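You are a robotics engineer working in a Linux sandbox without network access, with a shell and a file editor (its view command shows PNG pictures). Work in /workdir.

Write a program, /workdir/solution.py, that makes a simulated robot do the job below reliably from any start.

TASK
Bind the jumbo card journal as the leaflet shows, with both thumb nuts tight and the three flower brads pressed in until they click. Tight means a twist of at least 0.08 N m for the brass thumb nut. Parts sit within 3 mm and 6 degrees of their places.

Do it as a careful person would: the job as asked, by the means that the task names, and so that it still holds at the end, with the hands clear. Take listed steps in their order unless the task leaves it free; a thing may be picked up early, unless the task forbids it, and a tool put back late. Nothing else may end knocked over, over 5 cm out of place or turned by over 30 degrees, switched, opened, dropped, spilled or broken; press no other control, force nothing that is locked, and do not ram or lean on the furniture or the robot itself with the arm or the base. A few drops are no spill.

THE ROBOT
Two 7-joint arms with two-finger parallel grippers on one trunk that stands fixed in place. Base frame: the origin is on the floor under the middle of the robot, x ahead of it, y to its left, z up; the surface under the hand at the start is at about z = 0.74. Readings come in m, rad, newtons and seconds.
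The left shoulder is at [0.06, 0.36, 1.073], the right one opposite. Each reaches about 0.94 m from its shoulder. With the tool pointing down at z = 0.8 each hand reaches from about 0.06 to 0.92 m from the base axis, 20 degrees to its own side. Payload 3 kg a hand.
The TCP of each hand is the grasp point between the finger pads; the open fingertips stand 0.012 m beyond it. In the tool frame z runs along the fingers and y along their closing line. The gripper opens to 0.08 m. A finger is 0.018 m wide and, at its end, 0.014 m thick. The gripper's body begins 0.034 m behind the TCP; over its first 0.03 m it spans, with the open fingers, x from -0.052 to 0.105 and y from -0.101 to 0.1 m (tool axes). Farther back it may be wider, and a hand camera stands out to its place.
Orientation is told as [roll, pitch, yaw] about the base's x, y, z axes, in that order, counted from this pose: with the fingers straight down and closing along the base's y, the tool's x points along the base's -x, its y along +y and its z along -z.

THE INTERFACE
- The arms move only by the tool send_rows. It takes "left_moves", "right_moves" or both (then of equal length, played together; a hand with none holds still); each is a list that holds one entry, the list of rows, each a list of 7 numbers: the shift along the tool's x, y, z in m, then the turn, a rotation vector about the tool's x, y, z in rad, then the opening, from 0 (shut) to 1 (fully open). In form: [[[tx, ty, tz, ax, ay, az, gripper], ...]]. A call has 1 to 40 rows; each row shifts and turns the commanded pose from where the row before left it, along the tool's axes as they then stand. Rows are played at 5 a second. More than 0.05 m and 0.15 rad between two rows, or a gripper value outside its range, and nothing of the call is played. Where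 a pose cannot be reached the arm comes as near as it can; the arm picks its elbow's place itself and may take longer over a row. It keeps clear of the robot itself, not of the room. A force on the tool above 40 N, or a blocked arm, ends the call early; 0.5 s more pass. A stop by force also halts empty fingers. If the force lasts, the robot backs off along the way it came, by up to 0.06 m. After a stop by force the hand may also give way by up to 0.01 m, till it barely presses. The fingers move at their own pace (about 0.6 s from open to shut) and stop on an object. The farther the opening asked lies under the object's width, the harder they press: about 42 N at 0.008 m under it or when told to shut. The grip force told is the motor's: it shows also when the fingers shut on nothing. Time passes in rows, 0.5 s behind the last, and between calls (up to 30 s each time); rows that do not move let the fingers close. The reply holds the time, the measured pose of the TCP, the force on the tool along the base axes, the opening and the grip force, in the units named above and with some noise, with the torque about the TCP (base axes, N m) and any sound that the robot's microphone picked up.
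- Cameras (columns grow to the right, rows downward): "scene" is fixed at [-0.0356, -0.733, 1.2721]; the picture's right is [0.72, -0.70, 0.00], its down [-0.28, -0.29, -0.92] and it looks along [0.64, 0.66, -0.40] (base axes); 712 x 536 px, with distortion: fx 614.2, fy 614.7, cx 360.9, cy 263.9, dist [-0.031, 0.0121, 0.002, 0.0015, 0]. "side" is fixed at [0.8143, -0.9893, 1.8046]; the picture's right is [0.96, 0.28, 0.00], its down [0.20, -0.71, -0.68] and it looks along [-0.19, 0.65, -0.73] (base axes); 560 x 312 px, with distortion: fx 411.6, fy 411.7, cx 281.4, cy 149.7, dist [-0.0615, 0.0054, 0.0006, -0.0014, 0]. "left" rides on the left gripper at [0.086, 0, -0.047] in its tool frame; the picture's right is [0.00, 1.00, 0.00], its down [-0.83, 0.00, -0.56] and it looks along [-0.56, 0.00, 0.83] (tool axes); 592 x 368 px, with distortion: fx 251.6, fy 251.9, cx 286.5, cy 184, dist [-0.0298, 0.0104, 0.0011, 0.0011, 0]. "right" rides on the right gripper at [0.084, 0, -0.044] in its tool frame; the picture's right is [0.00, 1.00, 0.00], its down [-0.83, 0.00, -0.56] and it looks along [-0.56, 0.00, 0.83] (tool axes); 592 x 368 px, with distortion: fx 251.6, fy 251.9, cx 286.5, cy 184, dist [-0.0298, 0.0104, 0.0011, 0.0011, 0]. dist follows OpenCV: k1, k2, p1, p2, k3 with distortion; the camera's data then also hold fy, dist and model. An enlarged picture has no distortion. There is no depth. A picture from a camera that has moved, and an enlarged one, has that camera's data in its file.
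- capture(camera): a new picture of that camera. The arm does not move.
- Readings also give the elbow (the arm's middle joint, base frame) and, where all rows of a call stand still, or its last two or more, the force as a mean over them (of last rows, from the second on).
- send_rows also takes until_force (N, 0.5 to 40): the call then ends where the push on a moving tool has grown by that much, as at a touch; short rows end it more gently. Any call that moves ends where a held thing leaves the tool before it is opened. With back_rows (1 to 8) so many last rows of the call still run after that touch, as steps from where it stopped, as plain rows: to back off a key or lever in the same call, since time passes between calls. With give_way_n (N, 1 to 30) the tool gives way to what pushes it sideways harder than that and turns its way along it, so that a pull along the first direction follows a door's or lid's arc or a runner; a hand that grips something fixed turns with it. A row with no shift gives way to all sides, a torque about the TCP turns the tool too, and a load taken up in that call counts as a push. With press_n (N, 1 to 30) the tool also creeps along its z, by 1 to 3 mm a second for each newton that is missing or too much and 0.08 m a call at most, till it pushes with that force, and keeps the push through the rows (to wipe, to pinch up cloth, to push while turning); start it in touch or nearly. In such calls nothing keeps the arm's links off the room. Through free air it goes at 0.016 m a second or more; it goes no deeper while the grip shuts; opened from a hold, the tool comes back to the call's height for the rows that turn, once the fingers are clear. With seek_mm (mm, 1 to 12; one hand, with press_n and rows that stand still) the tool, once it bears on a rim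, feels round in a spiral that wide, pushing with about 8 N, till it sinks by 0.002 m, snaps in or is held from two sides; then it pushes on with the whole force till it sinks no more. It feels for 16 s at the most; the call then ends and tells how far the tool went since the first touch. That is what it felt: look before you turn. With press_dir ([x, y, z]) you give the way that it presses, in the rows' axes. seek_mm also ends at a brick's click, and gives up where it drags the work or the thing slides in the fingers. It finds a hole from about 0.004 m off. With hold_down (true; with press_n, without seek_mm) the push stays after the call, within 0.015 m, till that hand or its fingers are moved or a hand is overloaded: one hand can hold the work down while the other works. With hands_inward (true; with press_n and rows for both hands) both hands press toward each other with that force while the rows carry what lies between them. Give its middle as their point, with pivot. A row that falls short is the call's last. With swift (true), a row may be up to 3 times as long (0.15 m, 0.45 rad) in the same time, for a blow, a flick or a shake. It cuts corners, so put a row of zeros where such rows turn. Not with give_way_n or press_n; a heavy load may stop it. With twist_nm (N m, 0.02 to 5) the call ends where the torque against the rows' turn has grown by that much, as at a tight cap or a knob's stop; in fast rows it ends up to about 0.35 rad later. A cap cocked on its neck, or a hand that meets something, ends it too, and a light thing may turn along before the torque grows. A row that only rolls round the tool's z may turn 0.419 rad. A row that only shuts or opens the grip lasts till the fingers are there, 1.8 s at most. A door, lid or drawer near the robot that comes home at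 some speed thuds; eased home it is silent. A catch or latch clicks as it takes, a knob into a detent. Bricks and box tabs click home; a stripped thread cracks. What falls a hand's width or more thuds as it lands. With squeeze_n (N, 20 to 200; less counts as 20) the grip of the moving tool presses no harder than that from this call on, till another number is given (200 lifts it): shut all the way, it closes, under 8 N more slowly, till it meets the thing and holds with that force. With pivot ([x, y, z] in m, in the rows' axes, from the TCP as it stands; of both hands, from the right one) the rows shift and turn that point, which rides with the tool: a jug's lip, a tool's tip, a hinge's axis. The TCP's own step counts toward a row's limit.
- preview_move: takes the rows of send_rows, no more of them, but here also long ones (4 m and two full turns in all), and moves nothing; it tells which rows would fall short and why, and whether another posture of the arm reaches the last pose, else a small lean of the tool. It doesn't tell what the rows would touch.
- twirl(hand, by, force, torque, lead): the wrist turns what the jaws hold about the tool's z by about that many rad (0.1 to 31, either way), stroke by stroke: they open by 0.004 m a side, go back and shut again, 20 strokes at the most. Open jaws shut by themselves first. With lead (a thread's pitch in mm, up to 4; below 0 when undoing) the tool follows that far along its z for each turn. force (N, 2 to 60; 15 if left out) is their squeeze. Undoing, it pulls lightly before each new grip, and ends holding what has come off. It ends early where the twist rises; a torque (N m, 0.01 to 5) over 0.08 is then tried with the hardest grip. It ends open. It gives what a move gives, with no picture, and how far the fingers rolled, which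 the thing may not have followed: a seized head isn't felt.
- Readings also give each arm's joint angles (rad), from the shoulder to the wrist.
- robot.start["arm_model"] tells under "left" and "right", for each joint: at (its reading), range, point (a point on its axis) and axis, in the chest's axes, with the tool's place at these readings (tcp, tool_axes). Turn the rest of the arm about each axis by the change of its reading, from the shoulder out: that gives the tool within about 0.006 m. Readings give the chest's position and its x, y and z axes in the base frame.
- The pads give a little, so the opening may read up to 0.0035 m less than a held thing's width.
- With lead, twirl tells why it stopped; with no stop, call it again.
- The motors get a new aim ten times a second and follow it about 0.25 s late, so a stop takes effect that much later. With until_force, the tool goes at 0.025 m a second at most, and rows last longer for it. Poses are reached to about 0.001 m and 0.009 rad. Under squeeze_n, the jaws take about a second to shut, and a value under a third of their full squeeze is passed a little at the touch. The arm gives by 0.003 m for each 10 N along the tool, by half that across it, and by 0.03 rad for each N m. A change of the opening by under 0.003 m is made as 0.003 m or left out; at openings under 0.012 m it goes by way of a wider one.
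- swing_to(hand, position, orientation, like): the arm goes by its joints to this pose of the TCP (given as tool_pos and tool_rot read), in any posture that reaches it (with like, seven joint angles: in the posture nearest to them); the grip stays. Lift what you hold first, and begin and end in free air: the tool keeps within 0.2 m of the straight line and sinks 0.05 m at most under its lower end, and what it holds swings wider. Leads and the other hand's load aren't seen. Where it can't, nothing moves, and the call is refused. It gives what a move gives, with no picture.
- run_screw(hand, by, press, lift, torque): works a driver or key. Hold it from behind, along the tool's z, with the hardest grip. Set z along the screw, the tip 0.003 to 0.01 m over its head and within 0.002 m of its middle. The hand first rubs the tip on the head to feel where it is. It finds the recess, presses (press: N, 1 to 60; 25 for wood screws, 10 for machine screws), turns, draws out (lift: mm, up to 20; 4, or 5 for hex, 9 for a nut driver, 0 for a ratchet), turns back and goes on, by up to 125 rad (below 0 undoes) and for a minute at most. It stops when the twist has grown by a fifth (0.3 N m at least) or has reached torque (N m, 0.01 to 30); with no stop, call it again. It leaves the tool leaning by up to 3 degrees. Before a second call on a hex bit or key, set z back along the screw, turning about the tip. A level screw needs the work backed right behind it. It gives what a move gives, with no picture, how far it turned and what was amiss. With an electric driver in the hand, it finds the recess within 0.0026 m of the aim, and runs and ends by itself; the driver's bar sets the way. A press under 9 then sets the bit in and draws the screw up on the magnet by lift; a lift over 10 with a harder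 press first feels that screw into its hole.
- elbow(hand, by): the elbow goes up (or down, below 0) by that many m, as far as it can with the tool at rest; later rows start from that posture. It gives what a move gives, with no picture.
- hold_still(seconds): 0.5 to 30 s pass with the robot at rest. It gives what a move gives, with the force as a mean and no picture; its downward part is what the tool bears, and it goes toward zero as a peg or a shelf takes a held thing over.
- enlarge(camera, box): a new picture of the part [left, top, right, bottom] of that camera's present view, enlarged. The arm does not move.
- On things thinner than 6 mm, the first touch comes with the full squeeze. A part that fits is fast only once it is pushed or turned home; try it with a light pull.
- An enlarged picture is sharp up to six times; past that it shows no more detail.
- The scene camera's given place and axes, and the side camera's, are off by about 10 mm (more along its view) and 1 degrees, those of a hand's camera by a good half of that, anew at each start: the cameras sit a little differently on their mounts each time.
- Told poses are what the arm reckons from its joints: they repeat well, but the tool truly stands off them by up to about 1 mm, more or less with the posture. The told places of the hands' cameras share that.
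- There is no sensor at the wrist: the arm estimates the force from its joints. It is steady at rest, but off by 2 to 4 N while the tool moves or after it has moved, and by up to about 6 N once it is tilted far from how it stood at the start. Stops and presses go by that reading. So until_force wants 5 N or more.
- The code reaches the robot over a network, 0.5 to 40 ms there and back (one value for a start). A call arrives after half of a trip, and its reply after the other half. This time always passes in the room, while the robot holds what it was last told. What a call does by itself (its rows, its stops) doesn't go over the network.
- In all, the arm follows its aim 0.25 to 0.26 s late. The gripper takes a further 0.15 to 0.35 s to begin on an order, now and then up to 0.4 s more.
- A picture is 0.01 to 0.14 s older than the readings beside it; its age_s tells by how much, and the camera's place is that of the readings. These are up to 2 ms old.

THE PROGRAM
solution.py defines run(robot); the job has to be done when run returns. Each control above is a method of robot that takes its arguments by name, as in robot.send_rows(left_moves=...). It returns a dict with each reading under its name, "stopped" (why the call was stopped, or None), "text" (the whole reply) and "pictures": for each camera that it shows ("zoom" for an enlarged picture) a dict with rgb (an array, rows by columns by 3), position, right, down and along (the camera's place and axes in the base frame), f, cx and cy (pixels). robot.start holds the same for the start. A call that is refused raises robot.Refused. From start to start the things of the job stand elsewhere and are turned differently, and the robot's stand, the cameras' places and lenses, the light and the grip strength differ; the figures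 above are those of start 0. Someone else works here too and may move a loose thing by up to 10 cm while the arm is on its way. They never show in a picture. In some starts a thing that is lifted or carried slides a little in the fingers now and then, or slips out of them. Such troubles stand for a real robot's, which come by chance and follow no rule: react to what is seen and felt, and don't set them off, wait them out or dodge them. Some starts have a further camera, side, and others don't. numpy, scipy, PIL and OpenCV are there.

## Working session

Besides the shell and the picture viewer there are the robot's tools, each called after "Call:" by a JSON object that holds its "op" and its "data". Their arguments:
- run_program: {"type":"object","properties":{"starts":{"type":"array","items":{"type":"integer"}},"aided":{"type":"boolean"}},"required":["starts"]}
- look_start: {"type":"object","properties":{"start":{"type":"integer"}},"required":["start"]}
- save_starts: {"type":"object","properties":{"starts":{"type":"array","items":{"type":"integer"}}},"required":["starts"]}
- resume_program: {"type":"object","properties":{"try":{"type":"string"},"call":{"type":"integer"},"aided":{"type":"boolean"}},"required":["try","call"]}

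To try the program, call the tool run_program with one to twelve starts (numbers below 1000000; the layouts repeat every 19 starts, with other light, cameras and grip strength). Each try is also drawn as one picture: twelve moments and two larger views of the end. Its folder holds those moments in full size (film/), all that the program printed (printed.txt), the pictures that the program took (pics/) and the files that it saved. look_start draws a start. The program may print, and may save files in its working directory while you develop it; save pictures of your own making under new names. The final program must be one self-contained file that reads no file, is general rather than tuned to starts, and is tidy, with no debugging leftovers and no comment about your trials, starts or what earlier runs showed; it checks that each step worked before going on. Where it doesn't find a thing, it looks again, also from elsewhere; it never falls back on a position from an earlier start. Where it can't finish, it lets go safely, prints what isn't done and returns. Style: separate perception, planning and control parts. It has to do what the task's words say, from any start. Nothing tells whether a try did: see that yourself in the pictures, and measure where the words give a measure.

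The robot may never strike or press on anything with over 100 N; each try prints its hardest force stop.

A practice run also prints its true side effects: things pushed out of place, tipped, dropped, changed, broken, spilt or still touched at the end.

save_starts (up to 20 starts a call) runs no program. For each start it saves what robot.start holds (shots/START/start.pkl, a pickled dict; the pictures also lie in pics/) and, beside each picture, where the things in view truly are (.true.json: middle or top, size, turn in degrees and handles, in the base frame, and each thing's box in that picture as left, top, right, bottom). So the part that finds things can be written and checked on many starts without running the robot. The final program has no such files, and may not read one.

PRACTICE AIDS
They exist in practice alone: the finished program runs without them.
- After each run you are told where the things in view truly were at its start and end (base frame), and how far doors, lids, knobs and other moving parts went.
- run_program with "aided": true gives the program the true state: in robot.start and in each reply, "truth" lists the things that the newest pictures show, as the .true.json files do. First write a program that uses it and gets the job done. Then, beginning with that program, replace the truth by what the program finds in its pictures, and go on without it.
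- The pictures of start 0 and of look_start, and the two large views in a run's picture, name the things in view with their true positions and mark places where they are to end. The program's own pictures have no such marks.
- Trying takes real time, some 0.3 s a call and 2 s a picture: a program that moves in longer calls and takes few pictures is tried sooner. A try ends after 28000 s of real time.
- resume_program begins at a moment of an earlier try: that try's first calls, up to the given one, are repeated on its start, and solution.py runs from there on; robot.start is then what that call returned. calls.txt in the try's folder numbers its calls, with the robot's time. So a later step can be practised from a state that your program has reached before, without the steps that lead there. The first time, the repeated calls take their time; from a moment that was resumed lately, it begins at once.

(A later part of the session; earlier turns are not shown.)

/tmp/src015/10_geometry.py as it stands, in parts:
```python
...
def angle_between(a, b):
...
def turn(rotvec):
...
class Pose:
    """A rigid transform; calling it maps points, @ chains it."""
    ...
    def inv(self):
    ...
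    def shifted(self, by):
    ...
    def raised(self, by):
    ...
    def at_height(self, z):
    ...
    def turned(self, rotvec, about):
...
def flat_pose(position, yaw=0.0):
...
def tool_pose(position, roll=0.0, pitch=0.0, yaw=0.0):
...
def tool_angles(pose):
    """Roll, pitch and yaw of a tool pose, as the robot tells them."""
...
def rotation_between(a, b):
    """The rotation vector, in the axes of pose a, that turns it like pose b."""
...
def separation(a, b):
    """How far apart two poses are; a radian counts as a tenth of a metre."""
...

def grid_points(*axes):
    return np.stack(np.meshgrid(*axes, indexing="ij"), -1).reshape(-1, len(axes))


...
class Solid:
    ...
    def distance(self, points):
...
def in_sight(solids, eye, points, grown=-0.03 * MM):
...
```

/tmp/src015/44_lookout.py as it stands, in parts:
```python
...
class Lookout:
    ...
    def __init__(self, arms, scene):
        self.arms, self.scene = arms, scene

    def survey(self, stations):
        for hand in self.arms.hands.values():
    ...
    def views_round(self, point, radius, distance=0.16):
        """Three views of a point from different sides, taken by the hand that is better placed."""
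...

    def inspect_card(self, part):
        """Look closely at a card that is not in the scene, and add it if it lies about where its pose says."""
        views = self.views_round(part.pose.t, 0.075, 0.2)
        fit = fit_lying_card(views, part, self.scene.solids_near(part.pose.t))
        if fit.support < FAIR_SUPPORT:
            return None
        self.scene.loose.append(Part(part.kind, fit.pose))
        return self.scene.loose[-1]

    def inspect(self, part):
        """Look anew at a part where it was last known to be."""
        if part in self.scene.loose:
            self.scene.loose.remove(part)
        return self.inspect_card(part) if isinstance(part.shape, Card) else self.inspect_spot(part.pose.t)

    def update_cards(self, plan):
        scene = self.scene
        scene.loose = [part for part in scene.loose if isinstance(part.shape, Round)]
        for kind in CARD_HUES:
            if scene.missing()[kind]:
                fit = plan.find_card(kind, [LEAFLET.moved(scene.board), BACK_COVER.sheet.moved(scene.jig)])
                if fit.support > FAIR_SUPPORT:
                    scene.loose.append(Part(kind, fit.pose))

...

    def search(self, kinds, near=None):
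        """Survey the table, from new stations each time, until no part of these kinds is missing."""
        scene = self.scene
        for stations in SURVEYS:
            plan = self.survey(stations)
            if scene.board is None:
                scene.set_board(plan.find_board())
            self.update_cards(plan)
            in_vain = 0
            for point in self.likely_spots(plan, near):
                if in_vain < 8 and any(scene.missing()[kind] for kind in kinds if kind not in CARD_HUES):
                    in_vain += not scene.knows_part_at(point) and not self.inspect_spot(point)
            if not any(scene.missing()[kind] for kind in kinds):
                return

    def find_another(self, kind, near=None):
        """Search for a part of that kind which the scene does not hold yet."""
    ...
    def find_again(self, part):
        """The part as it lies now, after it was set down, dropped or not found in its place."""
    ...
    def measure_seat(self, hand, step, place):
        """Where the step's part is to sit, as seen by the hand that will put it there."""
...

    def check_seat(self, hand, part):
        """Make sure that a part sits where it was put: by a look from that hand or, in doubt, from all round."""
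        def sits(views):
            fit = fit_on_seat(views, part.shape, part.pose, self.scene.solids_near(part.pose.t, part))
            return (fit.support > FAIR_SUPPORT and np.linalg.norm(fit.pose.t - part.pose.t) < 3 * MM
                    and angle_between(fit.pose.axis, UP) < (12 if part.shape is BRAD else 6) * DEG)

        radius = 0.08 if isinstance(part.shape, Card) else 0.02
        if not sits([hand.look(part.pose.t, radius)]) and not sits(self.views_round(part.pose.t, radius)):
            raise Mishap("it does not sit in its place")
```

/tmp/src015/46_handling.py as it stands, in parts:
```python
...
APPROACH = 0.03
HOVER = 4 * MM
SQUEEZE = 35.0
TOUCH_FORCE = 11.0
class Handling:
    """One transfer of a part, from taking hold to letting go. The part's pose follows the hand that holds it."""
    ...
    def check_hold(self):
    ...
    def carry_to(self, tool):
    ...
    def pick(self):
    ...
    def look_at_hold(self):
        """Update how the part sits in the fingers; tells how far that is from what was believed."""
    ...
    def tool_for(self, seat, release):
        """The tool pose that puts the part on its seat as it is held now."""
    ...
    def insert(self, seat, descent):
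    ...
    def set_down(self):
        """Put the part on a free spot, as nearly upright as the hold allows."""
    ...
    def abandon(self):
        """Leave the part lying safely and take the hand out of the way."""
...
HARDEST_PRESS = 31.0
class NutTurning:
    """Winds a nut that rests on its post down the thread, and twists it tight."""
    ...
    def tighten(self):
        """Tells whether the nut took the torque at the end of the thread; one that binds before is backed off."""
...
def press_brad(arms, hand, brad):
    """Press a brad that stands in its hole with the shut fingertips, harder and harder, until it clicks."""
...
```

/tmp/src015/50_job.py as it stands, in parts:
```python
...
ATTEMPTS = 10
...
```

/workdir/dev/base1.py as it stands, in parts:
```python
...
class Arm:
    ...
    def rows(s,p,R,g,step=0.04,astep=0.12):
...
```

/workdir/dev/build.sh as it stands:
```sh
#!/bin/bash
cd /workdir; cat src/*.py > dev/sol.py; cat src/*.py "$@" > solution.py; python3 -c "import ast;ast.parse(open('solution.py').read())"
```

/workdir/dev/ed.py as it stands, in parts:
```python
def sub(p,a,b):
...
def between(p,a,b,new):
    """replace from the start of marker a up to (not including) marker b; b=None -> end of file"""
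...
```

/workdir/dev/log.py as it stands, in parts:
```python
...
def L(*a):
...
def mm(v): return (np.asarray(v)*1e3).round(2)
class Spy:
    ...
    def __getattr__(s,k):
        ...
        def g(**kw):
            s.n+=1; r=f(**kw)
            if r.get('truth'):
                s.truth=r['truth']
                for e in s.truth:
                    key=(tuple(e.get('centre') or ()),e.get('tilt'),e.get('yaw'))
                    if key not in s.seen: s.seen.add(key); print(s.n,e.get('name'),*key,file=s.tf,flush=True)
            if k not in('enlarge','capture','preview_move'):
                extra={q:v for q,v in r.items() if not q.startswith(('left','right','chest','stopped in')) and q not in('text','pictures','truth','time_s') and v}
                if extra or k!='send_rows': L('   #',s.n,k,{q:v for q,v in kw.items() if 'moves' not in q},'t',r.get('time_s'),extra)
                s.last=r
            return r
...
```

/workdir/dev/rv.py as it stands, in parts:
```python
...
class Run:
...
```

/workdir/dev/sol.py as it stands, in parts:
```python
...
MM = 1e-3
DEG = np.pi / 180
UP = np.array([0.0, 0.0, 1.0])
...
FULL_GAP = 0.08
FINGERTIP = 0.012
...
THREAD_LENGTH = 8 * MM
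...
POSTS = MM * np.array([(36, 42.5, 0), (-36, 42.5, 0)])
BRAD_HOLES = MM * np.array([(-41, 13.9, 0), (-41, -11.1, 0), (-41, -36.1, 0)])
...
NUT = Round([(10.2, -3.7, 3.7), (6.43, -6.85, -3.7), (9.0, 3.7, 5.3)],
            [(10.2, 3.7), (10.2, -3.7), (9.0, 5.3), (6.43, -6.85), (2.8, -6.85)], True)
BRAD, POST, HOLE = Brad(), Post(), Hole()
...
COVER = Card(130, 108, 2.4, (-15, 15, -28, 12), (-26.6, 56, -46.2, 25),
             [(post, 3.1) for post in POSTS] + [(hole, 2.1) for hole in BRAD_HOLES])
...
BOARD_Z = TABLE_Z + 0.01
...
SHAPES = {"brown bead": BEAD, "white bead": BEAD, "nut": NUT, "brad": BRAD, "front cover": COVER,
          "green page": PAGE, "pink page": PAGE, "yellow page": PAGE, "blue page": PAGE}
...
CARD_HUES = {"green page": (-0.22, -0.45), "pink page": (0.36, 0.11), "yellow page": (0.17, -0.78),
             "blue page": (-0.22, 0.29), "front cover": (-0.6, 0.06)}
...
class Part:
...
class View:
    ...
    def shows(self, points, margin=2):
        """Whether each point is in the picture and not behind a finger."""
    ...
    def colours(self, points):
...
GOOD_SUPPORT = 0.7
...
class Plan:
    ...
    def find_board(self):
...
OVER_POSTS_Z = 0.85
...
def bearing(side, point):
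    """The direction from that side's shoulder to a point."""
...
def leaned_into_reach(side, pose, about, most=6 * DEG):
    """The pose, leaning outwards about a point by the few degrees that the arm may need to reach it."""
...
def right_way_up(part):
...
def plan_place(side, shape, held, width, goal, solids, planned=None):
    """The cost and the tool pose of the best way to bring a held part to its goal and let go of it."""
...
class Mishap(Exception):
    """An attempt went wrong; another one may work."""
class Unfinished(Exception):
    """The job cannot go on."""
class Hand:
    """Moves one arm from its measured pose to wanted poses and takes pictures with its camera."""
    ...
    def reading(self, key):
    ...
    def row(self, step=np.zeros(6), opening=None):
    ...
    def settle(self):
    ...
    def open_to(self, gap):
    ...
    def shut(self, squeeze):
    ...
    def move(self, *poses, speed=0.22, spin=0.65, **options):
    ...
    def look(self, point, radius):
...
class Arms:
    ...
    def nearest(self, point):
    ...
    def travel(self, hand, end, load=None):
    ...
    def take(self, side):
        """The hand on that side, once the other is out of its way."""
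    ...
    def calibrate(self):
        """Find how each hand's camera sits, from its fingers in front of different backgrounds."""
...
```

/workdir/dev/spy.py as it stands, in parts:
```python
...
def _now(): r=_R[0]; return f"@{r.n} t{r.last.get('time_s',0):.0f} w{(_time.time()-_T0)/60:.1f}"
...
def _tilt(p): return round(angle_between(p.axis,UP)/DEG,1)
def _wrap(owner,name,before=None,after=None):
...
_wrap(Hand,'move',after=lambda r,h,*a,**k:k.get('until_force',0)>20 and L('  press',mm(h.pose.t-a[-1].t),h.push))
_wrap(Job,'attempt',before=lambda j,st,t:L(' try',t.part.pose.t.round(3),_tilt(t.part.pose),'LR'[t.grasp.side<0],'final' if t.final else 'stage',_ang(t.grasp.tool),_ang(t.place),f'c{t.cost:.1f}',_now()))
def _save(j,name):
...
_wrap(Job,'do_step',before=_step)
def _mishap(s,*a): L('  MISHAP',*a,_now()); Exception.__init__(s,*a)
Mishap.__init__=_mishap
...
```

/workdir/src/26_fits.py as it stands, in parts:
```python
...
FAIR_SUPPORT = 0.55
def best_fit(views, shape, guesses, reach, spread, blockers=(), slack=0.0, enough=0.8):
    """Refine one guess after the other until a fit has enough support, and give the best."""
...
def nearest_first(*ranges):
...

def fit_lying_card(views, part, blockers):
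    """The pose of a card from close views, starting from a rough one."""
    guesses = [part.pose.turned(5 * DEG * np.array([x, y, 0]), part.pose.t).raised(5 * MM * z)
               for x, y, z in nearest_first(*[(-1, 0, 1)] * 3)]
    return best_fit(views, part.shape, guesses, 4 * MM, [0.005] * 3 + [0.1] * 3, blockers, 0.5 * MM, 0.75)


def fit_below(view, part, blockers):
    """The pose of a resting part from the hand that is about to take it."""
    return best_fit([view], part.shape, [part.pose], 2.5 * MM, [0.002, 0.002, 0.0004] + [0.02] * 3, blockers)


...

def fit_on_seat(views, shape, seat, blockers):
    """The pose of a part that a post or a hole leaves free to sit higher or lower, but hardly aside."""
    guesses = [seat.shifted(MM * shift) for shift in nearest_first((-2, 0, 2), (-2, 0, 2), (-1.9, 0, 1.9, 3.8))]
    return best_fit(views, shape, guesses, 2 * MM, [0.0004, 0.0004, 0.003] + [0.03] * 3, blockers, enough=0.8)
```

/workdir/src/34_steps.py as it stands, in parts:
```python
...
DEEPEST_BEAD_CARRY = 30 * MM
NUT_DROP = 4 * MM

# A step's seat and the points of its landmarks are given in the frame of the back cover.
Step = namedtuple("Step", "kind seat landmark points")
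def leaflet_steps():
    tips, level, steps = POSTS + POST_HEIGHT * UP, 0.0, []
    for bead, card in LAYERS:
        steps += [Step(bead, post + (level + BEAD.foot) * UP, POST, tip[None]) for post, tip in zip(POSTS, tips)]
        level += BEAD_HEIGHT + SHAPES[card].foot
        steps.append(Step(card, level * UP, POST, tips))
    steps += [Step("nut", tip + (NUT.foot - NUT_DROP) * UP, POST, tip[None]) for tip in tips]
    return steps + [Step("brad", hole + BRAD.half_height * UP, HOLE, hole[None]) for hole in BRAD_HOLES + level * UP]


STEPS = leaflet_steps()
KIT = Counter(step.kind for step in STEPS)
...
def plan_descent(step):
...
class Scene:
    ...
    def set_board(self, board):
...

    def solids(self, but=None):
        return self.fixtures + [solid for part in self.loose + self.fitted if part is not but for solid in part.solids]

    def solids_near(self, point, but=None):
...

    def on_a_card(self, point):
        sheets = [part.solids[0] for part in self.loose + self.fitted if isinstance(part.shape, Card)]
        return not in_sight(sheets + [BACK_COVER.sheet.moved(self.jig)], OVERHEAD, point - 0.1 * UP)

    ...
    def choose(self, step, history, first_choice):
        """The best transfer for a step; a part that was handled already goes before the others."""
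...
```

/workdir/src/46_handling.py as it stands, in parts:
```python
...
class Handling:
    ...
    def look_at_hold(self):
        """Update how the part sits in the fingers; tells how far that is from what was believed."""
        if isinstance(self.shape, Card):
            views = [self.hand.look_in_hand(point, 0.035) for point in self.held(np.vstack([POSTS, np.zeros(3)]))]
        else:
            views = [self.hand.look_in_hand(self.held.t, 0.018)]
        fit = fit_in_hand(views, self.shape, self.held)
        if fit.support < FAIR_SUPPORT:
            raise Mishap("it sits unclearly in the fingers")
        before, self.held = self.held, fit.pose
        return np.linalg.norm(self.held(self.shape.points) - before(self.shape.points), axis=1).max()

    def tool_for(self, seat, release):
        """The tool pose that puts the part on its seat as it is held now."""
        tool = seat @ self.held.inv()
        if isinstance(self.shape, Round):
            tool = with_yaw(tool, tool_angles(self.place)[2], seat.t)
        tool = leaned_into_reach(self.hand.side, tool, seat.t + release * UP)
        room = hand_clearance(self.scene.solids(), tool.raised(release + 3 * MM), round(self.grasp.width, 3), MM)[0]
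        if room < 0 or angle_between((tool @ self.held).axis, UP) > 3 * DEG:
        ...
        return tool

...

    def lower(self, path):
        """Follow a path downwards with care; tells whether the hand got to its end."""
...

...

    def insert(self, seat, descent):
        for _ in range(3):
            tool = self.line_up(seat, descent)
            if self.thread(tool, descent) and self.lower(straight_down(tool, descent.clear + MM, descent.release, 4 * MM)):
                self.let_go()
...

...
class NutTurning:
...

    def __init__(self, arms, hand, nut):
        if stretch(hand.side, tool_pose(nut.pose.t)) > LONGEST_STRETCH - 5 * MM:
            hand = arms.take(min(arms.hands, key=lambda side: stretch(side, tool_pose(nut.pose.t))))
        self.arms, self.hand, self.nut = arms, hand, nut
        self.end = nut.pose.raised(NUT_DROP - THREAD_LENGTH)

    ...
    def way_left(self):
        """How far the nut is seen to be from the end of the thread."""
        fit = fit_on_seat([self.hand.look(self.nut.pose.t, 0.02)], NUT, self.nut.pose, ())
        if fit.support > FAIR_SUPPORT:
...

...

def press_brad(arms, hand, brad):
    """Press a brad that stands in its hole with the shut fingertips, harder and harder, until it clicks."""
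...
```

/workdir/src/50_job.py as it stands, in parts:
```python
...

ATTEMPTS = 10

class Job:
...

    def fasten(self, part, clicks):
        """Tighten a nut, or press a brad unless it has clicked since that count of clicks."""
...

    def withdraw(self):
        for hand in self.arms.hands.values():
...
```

View /workdir/pics/m.png

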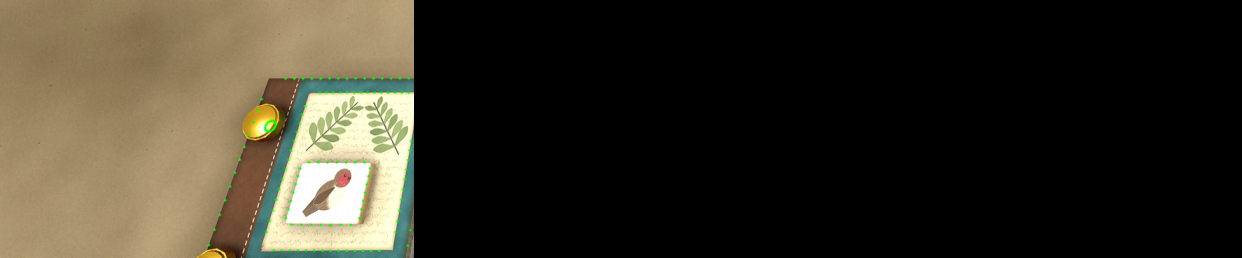

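```bash
cd /workdir && dev/py - <<'E'
from ed import *
between('26_fits.py','def fit_lying_card','def fit_below','''def fit_lying_card(views, part, blockers, other_guesses=()):
    """The pose of a card from close views, starting from a rough one."""
    guesses = [part.pose.turned(5 * DEG * np.array([x, y, 0]), part.pose.t).raised(5 * MM * z)
               for x, y, z in nearest_first(*[(-1, 0, 1)] * 3)]
    return best_fit(views, part.shape, [*other_guesses, *guesses], 4 * MM, [0.005] * 3 + [0.1] * 3, blockers, 0.5 * MM, 0.75)


''')
between('26_fits.py','def fit_on_seat',None,'''def fit_on_seat(views, shape, seat, blockers):
    """The pose of a part that may sit higher or lower on its post or in its hole; a hole may have shifted with the cover."""
    aside = (-2, 0, 2) if shape is BRAD else (0,)
    guesses = [seat.shifted(MM * shift) for shift in nearest_first(aside, aside, (-1.9, 0, 1.9, 3.8))]
    return best_fit(views, shape, guesses, 2 * MM, [0.0004, 0.0004, 0.003] + [0.03] * 3, blockers)


def features(view):
    """The pixels and descriptors of a view's distinctive points."""
    found, descriptors = cv2.SIFT_create(contrastThreshold=0.02).detectAndCompute(view.rgb, None)
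    return np.reshape([point.pt for point in found], (-1, 2)), descriptors if found else np.zeros((0, 128), np.float32)


class Likeness:
    """The print on a card's face, by which the card is known again however it has come to lie."""

    def __init__(self, views, part):
        self.shape, self.prints = part.shape, []
        for view in views:
            pixels, descriptors = features(view)
            eye, rays = part.pose.inv()(view.eye), view.rays(pixels) @ part.pose.R
            points = eye - rays * eye[2] / rays[:, 2:]
            kept = (self.shape.sheet.distance(points) < MM) & in_sight([self.shape.handle], eye, points, MM)
            self.prints.append((points[kept], descriptors[kept]))
        self.colours = self.face_colours(views, part.pose)

    def face_colours(self, views, pose):
        """Log colours over the face as the view sees them that shows most of it; not a number where it is hidden."""
        points = pose(0.9 * self.shape.points[np.abs(self.shape.points[:, 2]) < 1e-6])
        view = max(views, key=lambda view: view.shows(points).sum())
        return np.where(view.shows(points)[:, None], np.log(view.colours(points) + 8), np.nan)

    def has_hue(self, view, pose):
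        change = self.face_colours([view], pose) - self.colours
        change = change[np.isfinite(change[:, 0])]
        return len(change) > 0 and np.ptp(change.mean(0)) < 0.3

    def poses_in(self, view):
        """The poses that the print gives in a view, each with the number of points that agree on it."""
        pixels, descriptors = features(view)
        pairs = [np.r_[points[best.queryIdx], (pixels[best.trainIdx] - view.centre) / view.f]
                 for points, known in self.prints if min(len(known), len(descriptors)) > 1
                 for best, second in cv2.BFMatcher().knnMatch(known, descriptors, 2) if best.distance < 0.85 * second.distance]
        if len(pairs) < 8:
            return []
        pairs = np.array(pairs)
        _, agree = cv2.findHomography(pairs[:, :2], pairs[:, 3:], cv2.RANSAC, 3 / view.f, maxIters=20000)
        pairs = pairs[agree.ravel() > 0]
        count = len(np.unique(pairs[:, 3:], axis=0))
        if count < 8:
            return []
        _, turns, shifts, _ = cv2.solvePnPGeneric(pairs[:, :3].copy(), pairs[:, 3:].copy(), np.eye(3), None, flags=cv2.SOLVEPNP_IPPE)
        poses = [view.camera @ Pose(turn(rotvec), shift.ravel()) for rotvec, shift in zip(turns, shifts)]
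        return [(count, pose) for pose in poses if abs(pose.t[2] - BOARD_Z) < 0.1 and self.has_hue(view, pose)]

    def guesses(self, views):
        found = [item for view in views for item in self.poses_in(view)]
        return [pose for _, pose in sorted(found, key=lambda item: -item[0])[:4]]


''')
sub('34_steps.py','NUT_DROP = 4 * MM\n','NUT_DROP = 4 * MM\nBRAD_STANDOFF = 2 * MM\n')
sub('34_steps.py','# A step\'s seat and the points of its landmarks are given in the frame of the back cover.','# A step\'s seat, where its part rests until it is fastened, and its landmarks are given in the frame of the back cover.')
sub('34_steps.py','''    return steps + [Step("brad", hole + BRAD.half_height * UP, HOLE, hole[None]) for hole in BRAD_HOLES + level * UP]''','''    holes = BRAD_HOLES + level * UP
    return steps + [Step("brad", hole + (BRAD.half_height + BRAD_STANDOFF) * UP, HOLE, hole[None]) for hole in holes]''')
sub('34_steps.py','''    def solids(self, but=None):''','''    def is_seated(self, step, pose):
        """Whether a part in this pose is down on the step's post or in its hole."""
        shape, offset = SHAPES[step.kind], self.seat(step).inv() @ right_way_up(Part(step.kind, pose))
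        points = POSTS if isinstance(shape, Card) else np.zeros((1, 3))
        return (displacement(offset, Pose(), points) < 6 * MM and offset.t[2] < 2.5 * MM
                and angle_between(offset.axis, UP) < (20 if shape is BRAD else 6) * DEG)

    def solids(self, but=None):''')
sub('10_geometry.py','def grid_points','''def displacement(a, b, points):
    """The most that any of the points moves from one pose to the other."""
    return np.linalg.norm(a(points) - b(points), axis=1).max()


def grid_points''')

sub('44_lookout.py','''        self.arms, self.scene = arms, scene
''','''        self.arms, self.scene = arms, scene
        self.likenesses = {}
''')
between('44_lookout.py','    def inspect_card','    def inspect(self','''    def fit_card(self, part):
        views = self.views_round(part.pose.t, 0.075, 0.2)
        guesses = self.likenesses[part.kind].guesses(views) if part.kind in self.likenesses else ()
        fit = fit_lying_card(views, part, self.scene.solids_near(part.pose.t, part), guesses)
        if fit.support > GOOD_SUPPORT and part.kind not in self.likenesses:
            self.likenesses[part.kind] = Likeness(views, Part(part.kind, fit.pose))
        return fit

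    def inspect_card(self, part):
        """Look closely at a card that is not in the scene, and add it if it lies about where its pose says."""
        fit = self.fit_card(part)
        if fit.support > FAIR_SUPPORT and np.linalg.norm(fit.pose.t - part.pose.t) > 0.03:
            fit = self.fit_card(Part(part.kind, fit.pose))
        if fit.support < FAIR_SUPPORT or self.scene.knows_card_at(fit.pose):
            return None
        self.scene.loose.append(Part(part.kind, fit.pose))
        return self.scene.loose[-1]

''')
sub('34_steps.py','''    def on_a_card(self, point):''','''    def knows_card_at(self, pose):
        return any(displacement(part.pose, pose, POSTS) < 5 * MM
                   for part in self.loose + self.fitted if isinstance(part.shape, Card))

    def on_a_card(self, point):''')
sub('44_lookout.py','''                if fit.support > FAIR_SUPPORT:
                    scene.loose.append(Part(kind, fit.pose))''','''                if fit.support < 0.8 and kind in self.likenesses:
                    fit = fit_lying_card(plan.views, Part(kind, fit.pose), (), self.likenesses[kind].guesses(plan.views))
                if fit.support > FAIR_SUPPORT:
                    scene.loose.append(Part(kind, fit.pose))''')
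sub('44_lookout.py','''                scene.set_board(plan.find_board())
''','''                self.locate_board(plan)
''')
sub('44_lookout.py','''    def search(self, kinds, near=None):''','''    def locate_board(self, plan):
        """Find the board in the plan, then more exactly by a close look at the nearer post."""
        scene, step = self.scene, STEPS[1]
        scene.set_board(plan.find_board())
        post = scene.seat(step).t
        hand = self.arms.take(1 if post[1] > 0 else -1)
        for yaw in bearing(hand.side, post) + np.array([0, 0.8, -0.8]):
            with suppress(Mishap):
                seat = self.measure_seat(hand, step, tool_pose(post, yaw=yaw))
                scene.set_board(scene.board.shifted((seat.t - post) * (1, 1, 0)))
                return
        raise Unfinished("the binding posts are not to be seen")

    def search(self, kinds, near=None):''')
between('44_lookout.py','    def check_seat',None,'''    def sees_seated(self, part, step):
        """Whether a part is seen in the step's place, by a look from the nearest hand or, in doubt, from all round."""
        scene = self.scene
        seat = part.pose if scene.is_seated(step, part.pose) else scene.seat(step)
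        radius = 0.08 if isinstance(part.shape, Card) else 0.02

        def shown_by(views):
            fit = fit_on_seat(views, part.shape, seat, scene.solids_near(seat.t, part))
            if fit.support < FAIR_SUPPORT or fit.pose.t[2] < seat.t[2] - 3 * MM or not scene.is_seated(step, fit.pose):
                return False
            part.pose = fit.pose
            return True

        return shown_by([self.arms.nearest(seat.t).look(seat.t, radius)]) or shown_by(self.views_round(seat.t, radius))

    def follow(self, part, step):
        """The part as it lies now, after it was handled for that step."""
        if np.linalg.norm((part.pose.t - self.scene.seat(step).t)[:2]) < 0.015 and self.sees_seated(part, step):
            return part
        return self.find_again(part)


''')

sub('46_handling.py','return np.linalg.norm(self.held(self.shape.points) - before(self.shape.points), axis=1).max()','return displacement(before, self.held, self.shape.points)')
between('46_handling.py','    def tool_for','    def lower','''    def tool_for(self, step, seat):
        """The tool pose that puts the part on its measured seat as it is held now."""
        goal = self.scene.goal(step)
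        _, tool = plan_place(self.hand.side, self.shape, self.held, self.grasp.width, goal, self.scene.solids(), self.place)
        if tool is None:
            raise Mishap("it cannot be fitted as it is held")
        self.place = tool
        return seat @ goal.inv() @ tool

    def line_up(self, step, seat, height):
        """Hold the part at that height over its seat, until a look shows that it has stayed put in the fingers."""
        self.carry_to(self.place.at_height(OVER_POSTS_Z))
        self.look_at_hold()
        tool = self.tool_for(step, seat)
        for _ in range(4):
            if np.linalg.norm(rotation_between(self.hand.pose, tool)) > 0.3:
                self.carry_to(tool.at_height(OVER_POSTS_Z))
            self.hand.move(tool.raised(height + HOVER), tool.raised(height), speed=0.04)
            self.check_hold()
            self.look_at_hold()
            before, tool = tool, self.tool_for(step, seat)
            if separation(before, tool) < 3 * MM:
                return tool
        raise Mishap("it keeps sliding in the fingers")

''')
sub('46_handling.py','''    def insert(self, seat, descent):
        for _ in range(3):
            tool = self.line_up(seat, descent)
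''','''    def insert(self, step, seat):
        descent = plan_descent(step)
        for _ in range(3):
            tool = self.line_up(step, seat, descent.entry + HOVER)
''')
sub('46_handling.py','''    def __init__(self, arms, hand, nut):
        if''','''    def __init__(self, arms, nut, seat):
        hand = arms.nearest(nut.pose.t)
        if''')
sub('46_handling.py','self.end = nut.pose.raised(NUT_DROP - THREAD_LENGTH)','self.end = Pose(t=nut.pose.t).at_height(seat.t[2] + NUT_DROP - THREAD_LENGTH)')
sub('46_handling.py','''        fit = fit_on_seat([self.hand.look''','''        self.hand.settle()
        fit = fit_on_seat([self.hand.look''')
between('46_handling.py','def press_brad',None,'''def press_brad(arms, brad):
    """Press a brad that stands in its hole with the shut fingertips, harder and harder, until it clicks."""
    hand, top = arms.nearest(brad.pose.t), brad.pose.t + (BRAD.half_height + FINGERTIP) * UP
    tool = leaned_into_reach(hand.side, tool_pose(top, yaw=tool_angles(hand.pose)[2]), brad.pose.t)
    hand.opening = 0.0
    arms.travel(hand, tool.raised(0.01))
    idle, clicks = hand.push, arms.clicks
    for depth in np.arange(6, 32, 2.5) * MM:
        hand.move(tool.raised(-depth), speed=0.015, until_force=HARDEST_PRESS)
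        if arms.clicks > clicks or hand.push - idle > HARDEST_PRESS - 3:
            break
    hand.move(tool.at_height(OVER_POSTS_Z), speed=0.06)


def straighten_cover(arms, seen, seat):
    """Take the cover by its block and ease it from where it is seen to the middle of the play that its holes leave."""
    hand = arms.nearest(seat.t)
    start, end = (leaned_into_reach(hand.side, tool_pose(pose(COVER.handle.pose.t), yaw=pose.yaw).at_height(seat.t[2] + 0.0145), seat.t)
                  for pose in (seen, seat))
    hand.opening = 2 * COVER.handle.half[1] + 0.012
    arms.travel(hand, start.raised(APPROACH))
    if not hand.move(start, speed=0.025, until_force=TOUCH_FORCE)["stopped"]:
        hand.shut(SQUEEZE)
        hand.move(end, speed=0.01, until_force=TOUCH_FORCE)
        hand.open_to(2 * COVER.handle.half[1] + 0.012)
    hand.move(end.at_height(OVER_POSTS_Z), speed=0.06)


''')
between('50_job.py','    def fasten','    def withdraw','''    def carry_out(self, step, transfer):
        """Carry out one transfer; after a mishap the part is left lying and the hand is clear of it."""
        handling = Handling(self.arms, self.scene, transfer)
        try:
            if transfer.final:
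                seat = self.lookout.measure_seat(handling.hand, step, transfer.place)
                handling.pick()
                handling.insert(step, seat)
            else:
                handling.pick()
                handling.look_at_hold()
                handling.set_down()
        except Mishap:
            handling.abandon()
            raise

    def fasten(self, step, part, clicks):
        """Tighten a nut, or press a brad unless it has clicked since that count of clicks."""
        if part.shape is NUT and not NutTurning(self.arms, part, self.scene.seat(step)).tighten():
            raise Unfinished("a nut does not come tight")
        if part.shape is BRAD and self.arms.clicks == clicks:
            press_brad(self.arms, part)
            if self.arms.clicks == clicks:
                raise Mishap("it does not click")

    def plan(self, step, history, part):
        transfer = self.scene.choose(step, history, part)
        return transfer or self.scene.choose(step, history, self.lookout.find_another(step.kind))

    def do_step(self, step):
        scene, clicks = self.scene, self.arms.clicks
        history, trouble = [], "it does not get to its place"
        part = next((part for part in scene.loose if part.kind == step.kind and step.kind in CARD_HUES), None)
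        for _ in range(ATTEMPTS):
            try:
                part = part and self.lookout.follow(part, step)
                if part and scene.is_seated(step, part.pose):
                    self.fasten(step, part, clicks)
                    scene.count_as_fitted(step, part)
                    return
                transfer = self.plan(step, history, part)
                if transfer is None:
                    raise Unfinished(f"{step.kind}: it is not found where a hand can take it")
                part = transfer.part
                history.append(transfer)
                self.carry_out(step, transfer)
            except Mishap as mishap:
                trouble = str(mishap)
        raise Unfinished(f"{step.kind}: {trouble}")

    def square_up(self):
        """Straighten the front cover if fastening has pushed it aside."""
        cover = next(part for part in self.scene.fitted if part.shape is COVER)
        for _ in range(2):
            with suppress(Mishap):
                fit = self.lookout.fit_card(cover)
                seen = flat_pose(fit.pose.t, fit.pose.yaw).at_height(cover.pose.t[2])
                if fit.support < FAIR_SUPPORT or not 1.5 * MM < displacement(seen, cover.pose, BRAD_HOLES) < 8 * MM:
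                    return
                straighten_cover(self.arms, seen, cover.pose)

    def bind(self):
        self.arms.calibrate()
        self.lookout.search(list(KIT))
        while self.to_do:
            self.do_step(self.to_do[0])
            self.to_do.pop(0)
        self.square_up()

''')
sub('50_job.py','ATTEMPTS = 10','ATTEMPTS = 14')
sub('34_steps.py','''    def solids(self, but=None):''','''    def count_as_fitted(self, step, part):
        self.loose = [other for other in self.loose if other is not part]
        self.fitted.append(Part(step.kind, self.seat(step)))

    def solids(self, but=None):''')
sub('44_lookout.py','''            part.pose = fit.pose
            return True
''','''            part.pose = fit.pose
            scene.loose = [other for other in scene.loose if other is not part] + [part]
            return True
''')
s=open('/workdir/dev/spy.py').read().replace("_wrap(Job,'attempt'","_wrap(Job,'carry_out'")
s=s.replace("""L('  MISHAP',*a,_now());""","""L('  MISHAP',*a,_now(),*([mm(h.pose.t-h.aim.t),h.reading('contact_force'),h.reading('joint angles')] if (h:=_H[0]) and ('met' in a[0] or 'arrive' in a[0] or 'stopped' in a[0]) else []));""")
s=s.replace("def _mishap(","""_H=[None]
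_wrap(Hand,'send',before=lambda h,*a,**k:_H.__setitem__(0,h))
_wrap(Job,'square_up',before=lambda j:(_save(j,'state_20.pkl'),L('SQUARE',_now())))
_wrap(_G,'straighten_cover',before=lambda a,s,t:L('  straighten',mm(s.t-t.t),(s.yaw-t.yaw)/DEG,_now()))
_wrap(Likeness,'guesses',after=lambda r,l,v:L('  guesses',len(r),r and r[0].t.round(3),r and _tilt(r[0])))
def _mishap(""")
open('/workdir/dev/spy.py','w').write(s)
s=open('/workdir/dev/log.py').read().replace("('text','pictures','truth','time_s')","('text','pictures','truth','time_s','stops so far')").replace("'t',r.get('time_s'),extra)","str(extra)[:125])")
open('/workdir/dev/log.py','w').write(s)
E
dev/build.sh dev/log.py dev/spy.py
cat > /tmp/a.py <<'E'
from rv import *
import re,time
for s in map(int,sys.argv[1:]):
    r=Run(f'015_start{s}'); log=open(r.d+'/log.txt').read(); sv=[v for v in r.views(15,50) if v.f<900 and np.linalg.norm(v.tool.t)>0]
    for k in (2,5,8,11,14):
        a,b=map(int,re.search(rf'STEP {k} .*@(\d+) .*\n.*@(\d+)',log).groups()); c=r.scene(k); p=[p for p in c.loose if p.kind==STEPS[k].kind][0]
        vs=r.views(a+1,b); f=fit_lying_card(vs,p,c.solids_near(p.pose.t,p)); p=Part(p.kind,f.pose); t0=time.time(); lk=Likeness(vs,p)
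        found=sorted([it for v in sv for it in lk.poses_in(v)],key=lambda i:-i[0])
        g=[q for _,q in found[:4]]; ff=fit_lying_card(sv,Part(p.kind,flat_pose((0.3,-.6,.75))),(),g)
        print(s,p.kind,[(n,round(displacement(q,p.pose,p.shape.points)*1e3)) for n,q in found[:7]],round(ff.support,2),round(displacement(ff.pose,p.pose,p.shape.points)*1e3),round(time.time()-t0,1))
E
dev/py /tmp/a.py 20 24 34
```

```text
20 green page [(174, 1), (174, 77), (114, 2), (114, 74), (32, 1), (32, 90), (25, 6)] 0.97 1 4.5
20 pink page [(108, 1), (108, 50), (26, 3), (26, 80), (14, 11), (14, 156)] 0.94 1 2.7
20 yellow page [(74, 2), (74, 53), (37, 8), (37, 26), (31, 3), (31, 169), (21, 250)] 0.93 1 3.3
20 blue page [(97, 1), (97, 100), (42, 1), (42, 115), (41, 1), (41, 110), (26, 3)] 0.99 1 2.8
20 front cover [(66, 1), (66, 74)] 0.88 1 2.4
24 green page [(91, 1), (91, 56), (86, 4), (86, 19), (79, 2), (79, 128), (27, 293)] 0.97 2 4.1
24 pink page [(86, 1), (86, 67), (80, 3), (80, 66), (71, 1), (71, 90), (59, 2)] 0.9 1 3.7
24 yellow page [(134, 2), (134, 83), (52, 3), (52, 89), (37, 4), (37, 106)] 0.94 1 3.9
24 blue page [(66, 1), (66, 92), (63, 2), (63, 70)] 0.78 1 4.7
24 front cover [(81, 3), (81, 116), (55, 3), (55, 129), (26, 14), (26, 85), (18, 16)] 0.9 1 3.3
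34 green page [(73, 2), (73, 22), (31, 2), (31, 94), (31, 7), (31, 189), (16, 302)] 0.99 2 2.7
34 pink page [(43, 2), (43, 136), (33, 7), (33, 160)] 0.96 2 2.9
34 yellow page [(74, 1), (74, 70), (30, 5), (30, 130)] 0.97 1 3.0
34 blue page [(66, 4), (66, 71), (22, 9), (22, 107)] 0.95 3 2.4
34 front cover [(98, 1), (98, 106)] 0.91 1 2.5
```

```bash
cd /workdir && cat > dev/drop.py <<'E'


# ---- development: let go of parts on the way, to exercise the recovery
_DROP=[None]; _RNG=[None]; _P={Card:0.5,Round:0.22,Brad:0.35}
def _arm_drop(r,h,q):
    if _RNG[0] is None: _RNG[0]=np.random.default_rng(int(abs(h.mount.t[0])*1e8))
    s=_CUR[0]; _CUR[0]=None
    _DROP[0]=[int(_RNG[0].integers(4,24)),s.grasp.width] if s and _RNG[0].random()<_P[type(s.shape)] else None
_CUR=[None]
_wrap(Handling,'pick',before=lambda s:_CUR.__setitem__(0,s))
_wrap(Hand,'shut',after=_arm_drop)
_send=Hand.send
def _dsend(h,rows,**k):
    d=_DROP[0]
    if d and h.opening!=0: _DROP[0]=d=None
    if d and d[0]<len(rows):
        _DROP[0]=None; n=d[0]; rows=rows[:n]+[r[:6]+[(d[1]+0.008)/FULL_GAP] for r in rows[n:n+4]]
        _send(h,rows); L('  DROP',n,h.pose.t.round(3)); r=dict(_send(h,[h.row()]*2)); r['stopped']='dropped'; return r
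    if d: d[0]-=len(rows)
    return _send(h,rows,**k)
Hand.send=_dsend
E
export OMP_NUM_THREADS=1; dev/build.sh dev/log.py dev/spy.py; printf "%s\n" 0 1 3 4 5 6 7 8 9 13 15 17 | timeout 570 xargs -P2 -I{} sh -c 'python3 dev/mock.py {} 0 0 > /tmp/m{}.txt 2>&1'; for i in 0 1 3 4 5 6 7 8 9 13 15 17; do cut -c1-150 /tmp/m$i.txt | sed 's/The journal is bound.*/OK/' | tr '\n' ' '; echo "stages $(grep -c stage /tmp/mock/$i/log.txt)"; done; sed -n '/STEP 17/,$p' /tmp/mock/15/log.txt | grep try; sed -n '/STEP 17/,$p' /tmp/mock/6/log.txt | grep try;  sed -n '/STEP 17/,$p' /tmp/mock/5/log.txt | grep try
```

```text
CRASH Traceback (most recent call last):   File "/workdir/solution.py", line 2199, in run     try: _run(_R[0])          ~~~~^^^^^^^   File "/workdir/solution.py", line 2117, in run     job.bind()     ~~~~~~~~^^   File "/workdir/solution.py", line 2104, in bind     self.do_step(self.to_do[0])     ~~~~~~~~~~~~^^^^^^^^^^^^^^^   File "/workdir/solution.py", line 2158, in g     r=f(*a,**k)   File "/workdir/solution.py", line 2074, in do_step     part = part and self.lookout.follow(part, step)                     ~~~~~~~~~~~~~~~~~~~^^^^^^^^^^^^ CRASH 0 robot s 214 cpu 6 stages 0
CRASH Traceback (most recent call last):   File "/workdir/solution.py", line 2199, in run     try: _run(_R[0])          ~~~~^^^^^^^   File "/workdir/solution.py", line 2117, in run     job.bind()     ~~~~~~~~^^   File "/workdir/solution.py", line 2104, in bind     self.do_step(self.to_do[0])     ~~~~~~~~~~~~^^^^^^^^^^^^^^^   File "/workdir/solution.py", line 2158, in g     r=f(*a,**k)   File "/workdir/solution.py", line 2074, in do_step     part = part and self.lookout.follow(part, step)                     ~~~~~~~~~~~~~~~~~~~^^^^^^^^^^^^ CRASH 1 robot s 196 cpu 10 stages 0
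CRASH Traceback (most recent call last):   File "/workdir/solution.py", line 2199, in run     try: _run(_R[0])          ~~~~^^^^^^^   File "/workdir/solution.py", line 2117, in run     job.bind()     ~~~~~~~~^^   File "/workdir/solution.py", line 2104, in bind     self.do_step(self.to_do[0])     ~~~~~~~~~~~~^^^^^^^^^^^^^^^   File "/workdir/solution.py", line 2158, in g     r=f(*a,**k)   File "/workdir/solution.py", line 2074, in do_step     part = part and self.lookout.follow(part, step)                     ~~~~~~~~~~~~~~~~~~~^^^^^^^^^^^^ CRASH 3 robot s 214 cpu 9 stages 0
CRASH Traceback (most recent call last):   File "/workdir/solution.py", line 2199, in run     try: _run(_R[0])          ~~~~^^^^^^^   File "/workdir/solution.py", line 2117, in run     job.bind()     ~~~~~~~~^^   File "/workdir/solution.py", line 2104, in bind     self.do_step(self.to_do[0])     ~~~~~~~~~~~~^^^^^^^^^^^^^^^   File "/workdir/solution.py", line 2158, in g     r=f(*a,**k)   File "/workdir/solution.py", line 2074, in do_step     part = part and self.lookout.follow(part, step)                     ~~~~~~~~~~~~~~~~~~~^^^^^^^^^^^^ CRASH 4 robot s 222 cpu 7 stages 0
CRASH Traceback (most recent call last):   File "/workdir/solution.py", line 2199, in run     try: _run(_R[0])          ~~~~^^^^^^^   File "/workdir/solution.py", line 2117, in run     job.bind()     ~~~~~~~~^^   File "/workdir/solution.py", line 2104, in bind     self.do_step(self.to_do[0])     ~~~~~~~~~~~~^^^^^^^^^^^^^^^   File "/workdir/solution.py", line 2158, in g     r=f(*a,**k)   File "/workdir/solution.py", line 2074, in do_step     part = part and self.lookout.follow(part, step)                     ~~~~~~~~~~~~~~~~~~~^^^^^^^^^^^^ CRASH 5 robot s 210 cpu 7 stages 0
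CRASH Traceback (most recent call last):   File "/workdir/solution.py", line 2199, in run     try: _run(_R[0])          ~~~~^^^^^^^   File "/workdir/solution.py", line 2117, in run     job.bind()     ~~~~~~~~^^   File "/workdir/solution.py", line 2104, in bind     self.do_step(self.to_do[0])     ~~~~~~~~~~~~^^^^^^^^^^^^^^^   File "/workdir/solution.py", line 2158, in g     r=f(*a,**k)   File "/workdir/solution.py", line 2074, in do_step     part = part and self.lookout.follow(part, step)                     ~~~~~~~~~~~~~~~~~~~^^^^^^^^^^^^ CRASH 6 robot s 209 cpu 8 stages 0
CRASH Traceback (most recent call last):   File "/workdir/solution.py", line 2199, in run     try: _run(_R[0])          ~~~~^^^^^^^   File "/workdir/solution.py", line 2117, in run     job.bind()     ~~~~~~~~^^   File "/workdir/solution.py", line 2104, in bind     self.do_step(self.to_do[0])     ~~~~~~~~~~~~^^^^^^^^^^^^^^^   File "/workdir/solution.py", line 2158, in g     r=f(*a,**k)   File "/workdir/solution.py", line 2074, in do_step     part = part and self.lookout.follow(part, step)                     ~~~~~~~~~~~~~~~~~~~^^^^^^^^^^^^ CRASH 7 robot s 224 cpu 9 stages 0
CRASH Traceback (most recent call last):   File "/workdir/solution.py", line 2199, in run     try: _run(_R[0])          ~~~~^^^^^^^   File "/workdir/solution.py", line 2117, in run     job.bind()     ~~~~~~~~^^   File "/workdir/solution.py", line 2104, in bind     self.do_step(self.to_do[0])     ~~~~~~~~~~~~^^^^^^^^^^^^^^^   File "/workdir/solution.py", line 2158, in g     r=f(*a,**k)   File "/workdir/solution.py", line 2074, in do_step     part = part and self.lookout.follow(part, step)                     ~~~~~~~~~~~~~~~~~~~^^^^^^^^^^^^ CRASH 8 robot s 207 cpu 11 stages 0
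CRASH Traceback (most recent call last):   File "/workdir/solution.py", line 2199, in run     try: _run(_R[0])          ~~~~^^^^^^^   File "/workdir/solution.py", line 2117, in run     job.bind()     ~~~~~~~~^^   File "/workdir/solution.py", line 2104, in bind     self.do_step(self.to_do[0])     ~~~~~~~~~~~~^^^^^^^^^^^^^^^   File "/workdir/solution.py", line 2158, in g     r=f(*a,**k)   File "/workdir/solution.py", line 2074, in do_step     part = part and self.lookout.follow(part, step)                     ~~~~~~~~~~~~~~~~~~~^^^^^^^^^^^^ CRASH 9 robot s 215 cpu 6 stages 0
CRASH Traceback (most recent call last):   File "/workdir/solution.py", line 2199, in run     try: _run(_R[0])          ~~~~^^^^^^^   File "/workdir/solution.py", line 2117, in run     job.bind()     ~~~~~~~~^^   File "/workdir/solution.py", line 2104, in bind     self.do_step(self.to_do[0])     ~~~~~~~~~~~~^^^^^^^^^^^^^^^   File "/workdir/solution.py", line 2158, in g     r=f(*a,**k)   File "/workdir/solution.py", line 2074, in do_step     part = part and self.lookout.follow(part, step)                     ~~~~~~~~~~~~~~~~~~~^^^^^^^^^^^^ CRASH 13 robot s 225 cpu 6 stages 0
CRASH Traceback (most recent call last):   File "/workdir/solution.py", line 2199, in run     try: _run(_R[0])          ~~~~^^^^^^^   File "/workdir/solution.py", line 2117, in run     job.bind()     ~~~~~~~~^^   File "/workdir/solution.py", line 2104, in bind     self.do_step(self.to_do[0])     ~~~~~~~~~~~~^^^^^^^^^^^^^^^   File "/workdir/solution.py", line 2158, in g     r=f(*a,**k)   File "/workdir/solution.py", line 2074, in do_step     part = part and self.lookout.follow(part, step)                     ~~~~~~~~~~~~~~~~~~~^^^^^^^^^^^^ CRASH 15 robot s 209 cpu 6 stages 0
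CRASH Traceback (most recent call last):   File "/workdir/solution.py", line 2199, in run     try: _run(_R[0])          ~~~~^^^^^^^   File "/workdir/solution.py", line 2117, in run     job.bind()     ~~~~~~~~^^   File "/workdir/solution.py", line 2104, in bind     self.do_step(self.to_do[0])     ~~~~~~~~~~~~^^^^^^^^^^^^^^^   File "/workdir/solution.py", line 2158, in g     r=f(*a,**k)   File "/workdir/solution.py", line 2074, in do_step     part = part and self.lookout.follow(part, step)                     ~~~~~~~~~~~~~~~~~~~^^^^^^^^^^^^ CRASH 17 robot s 215 cpu 6 stages 0
```

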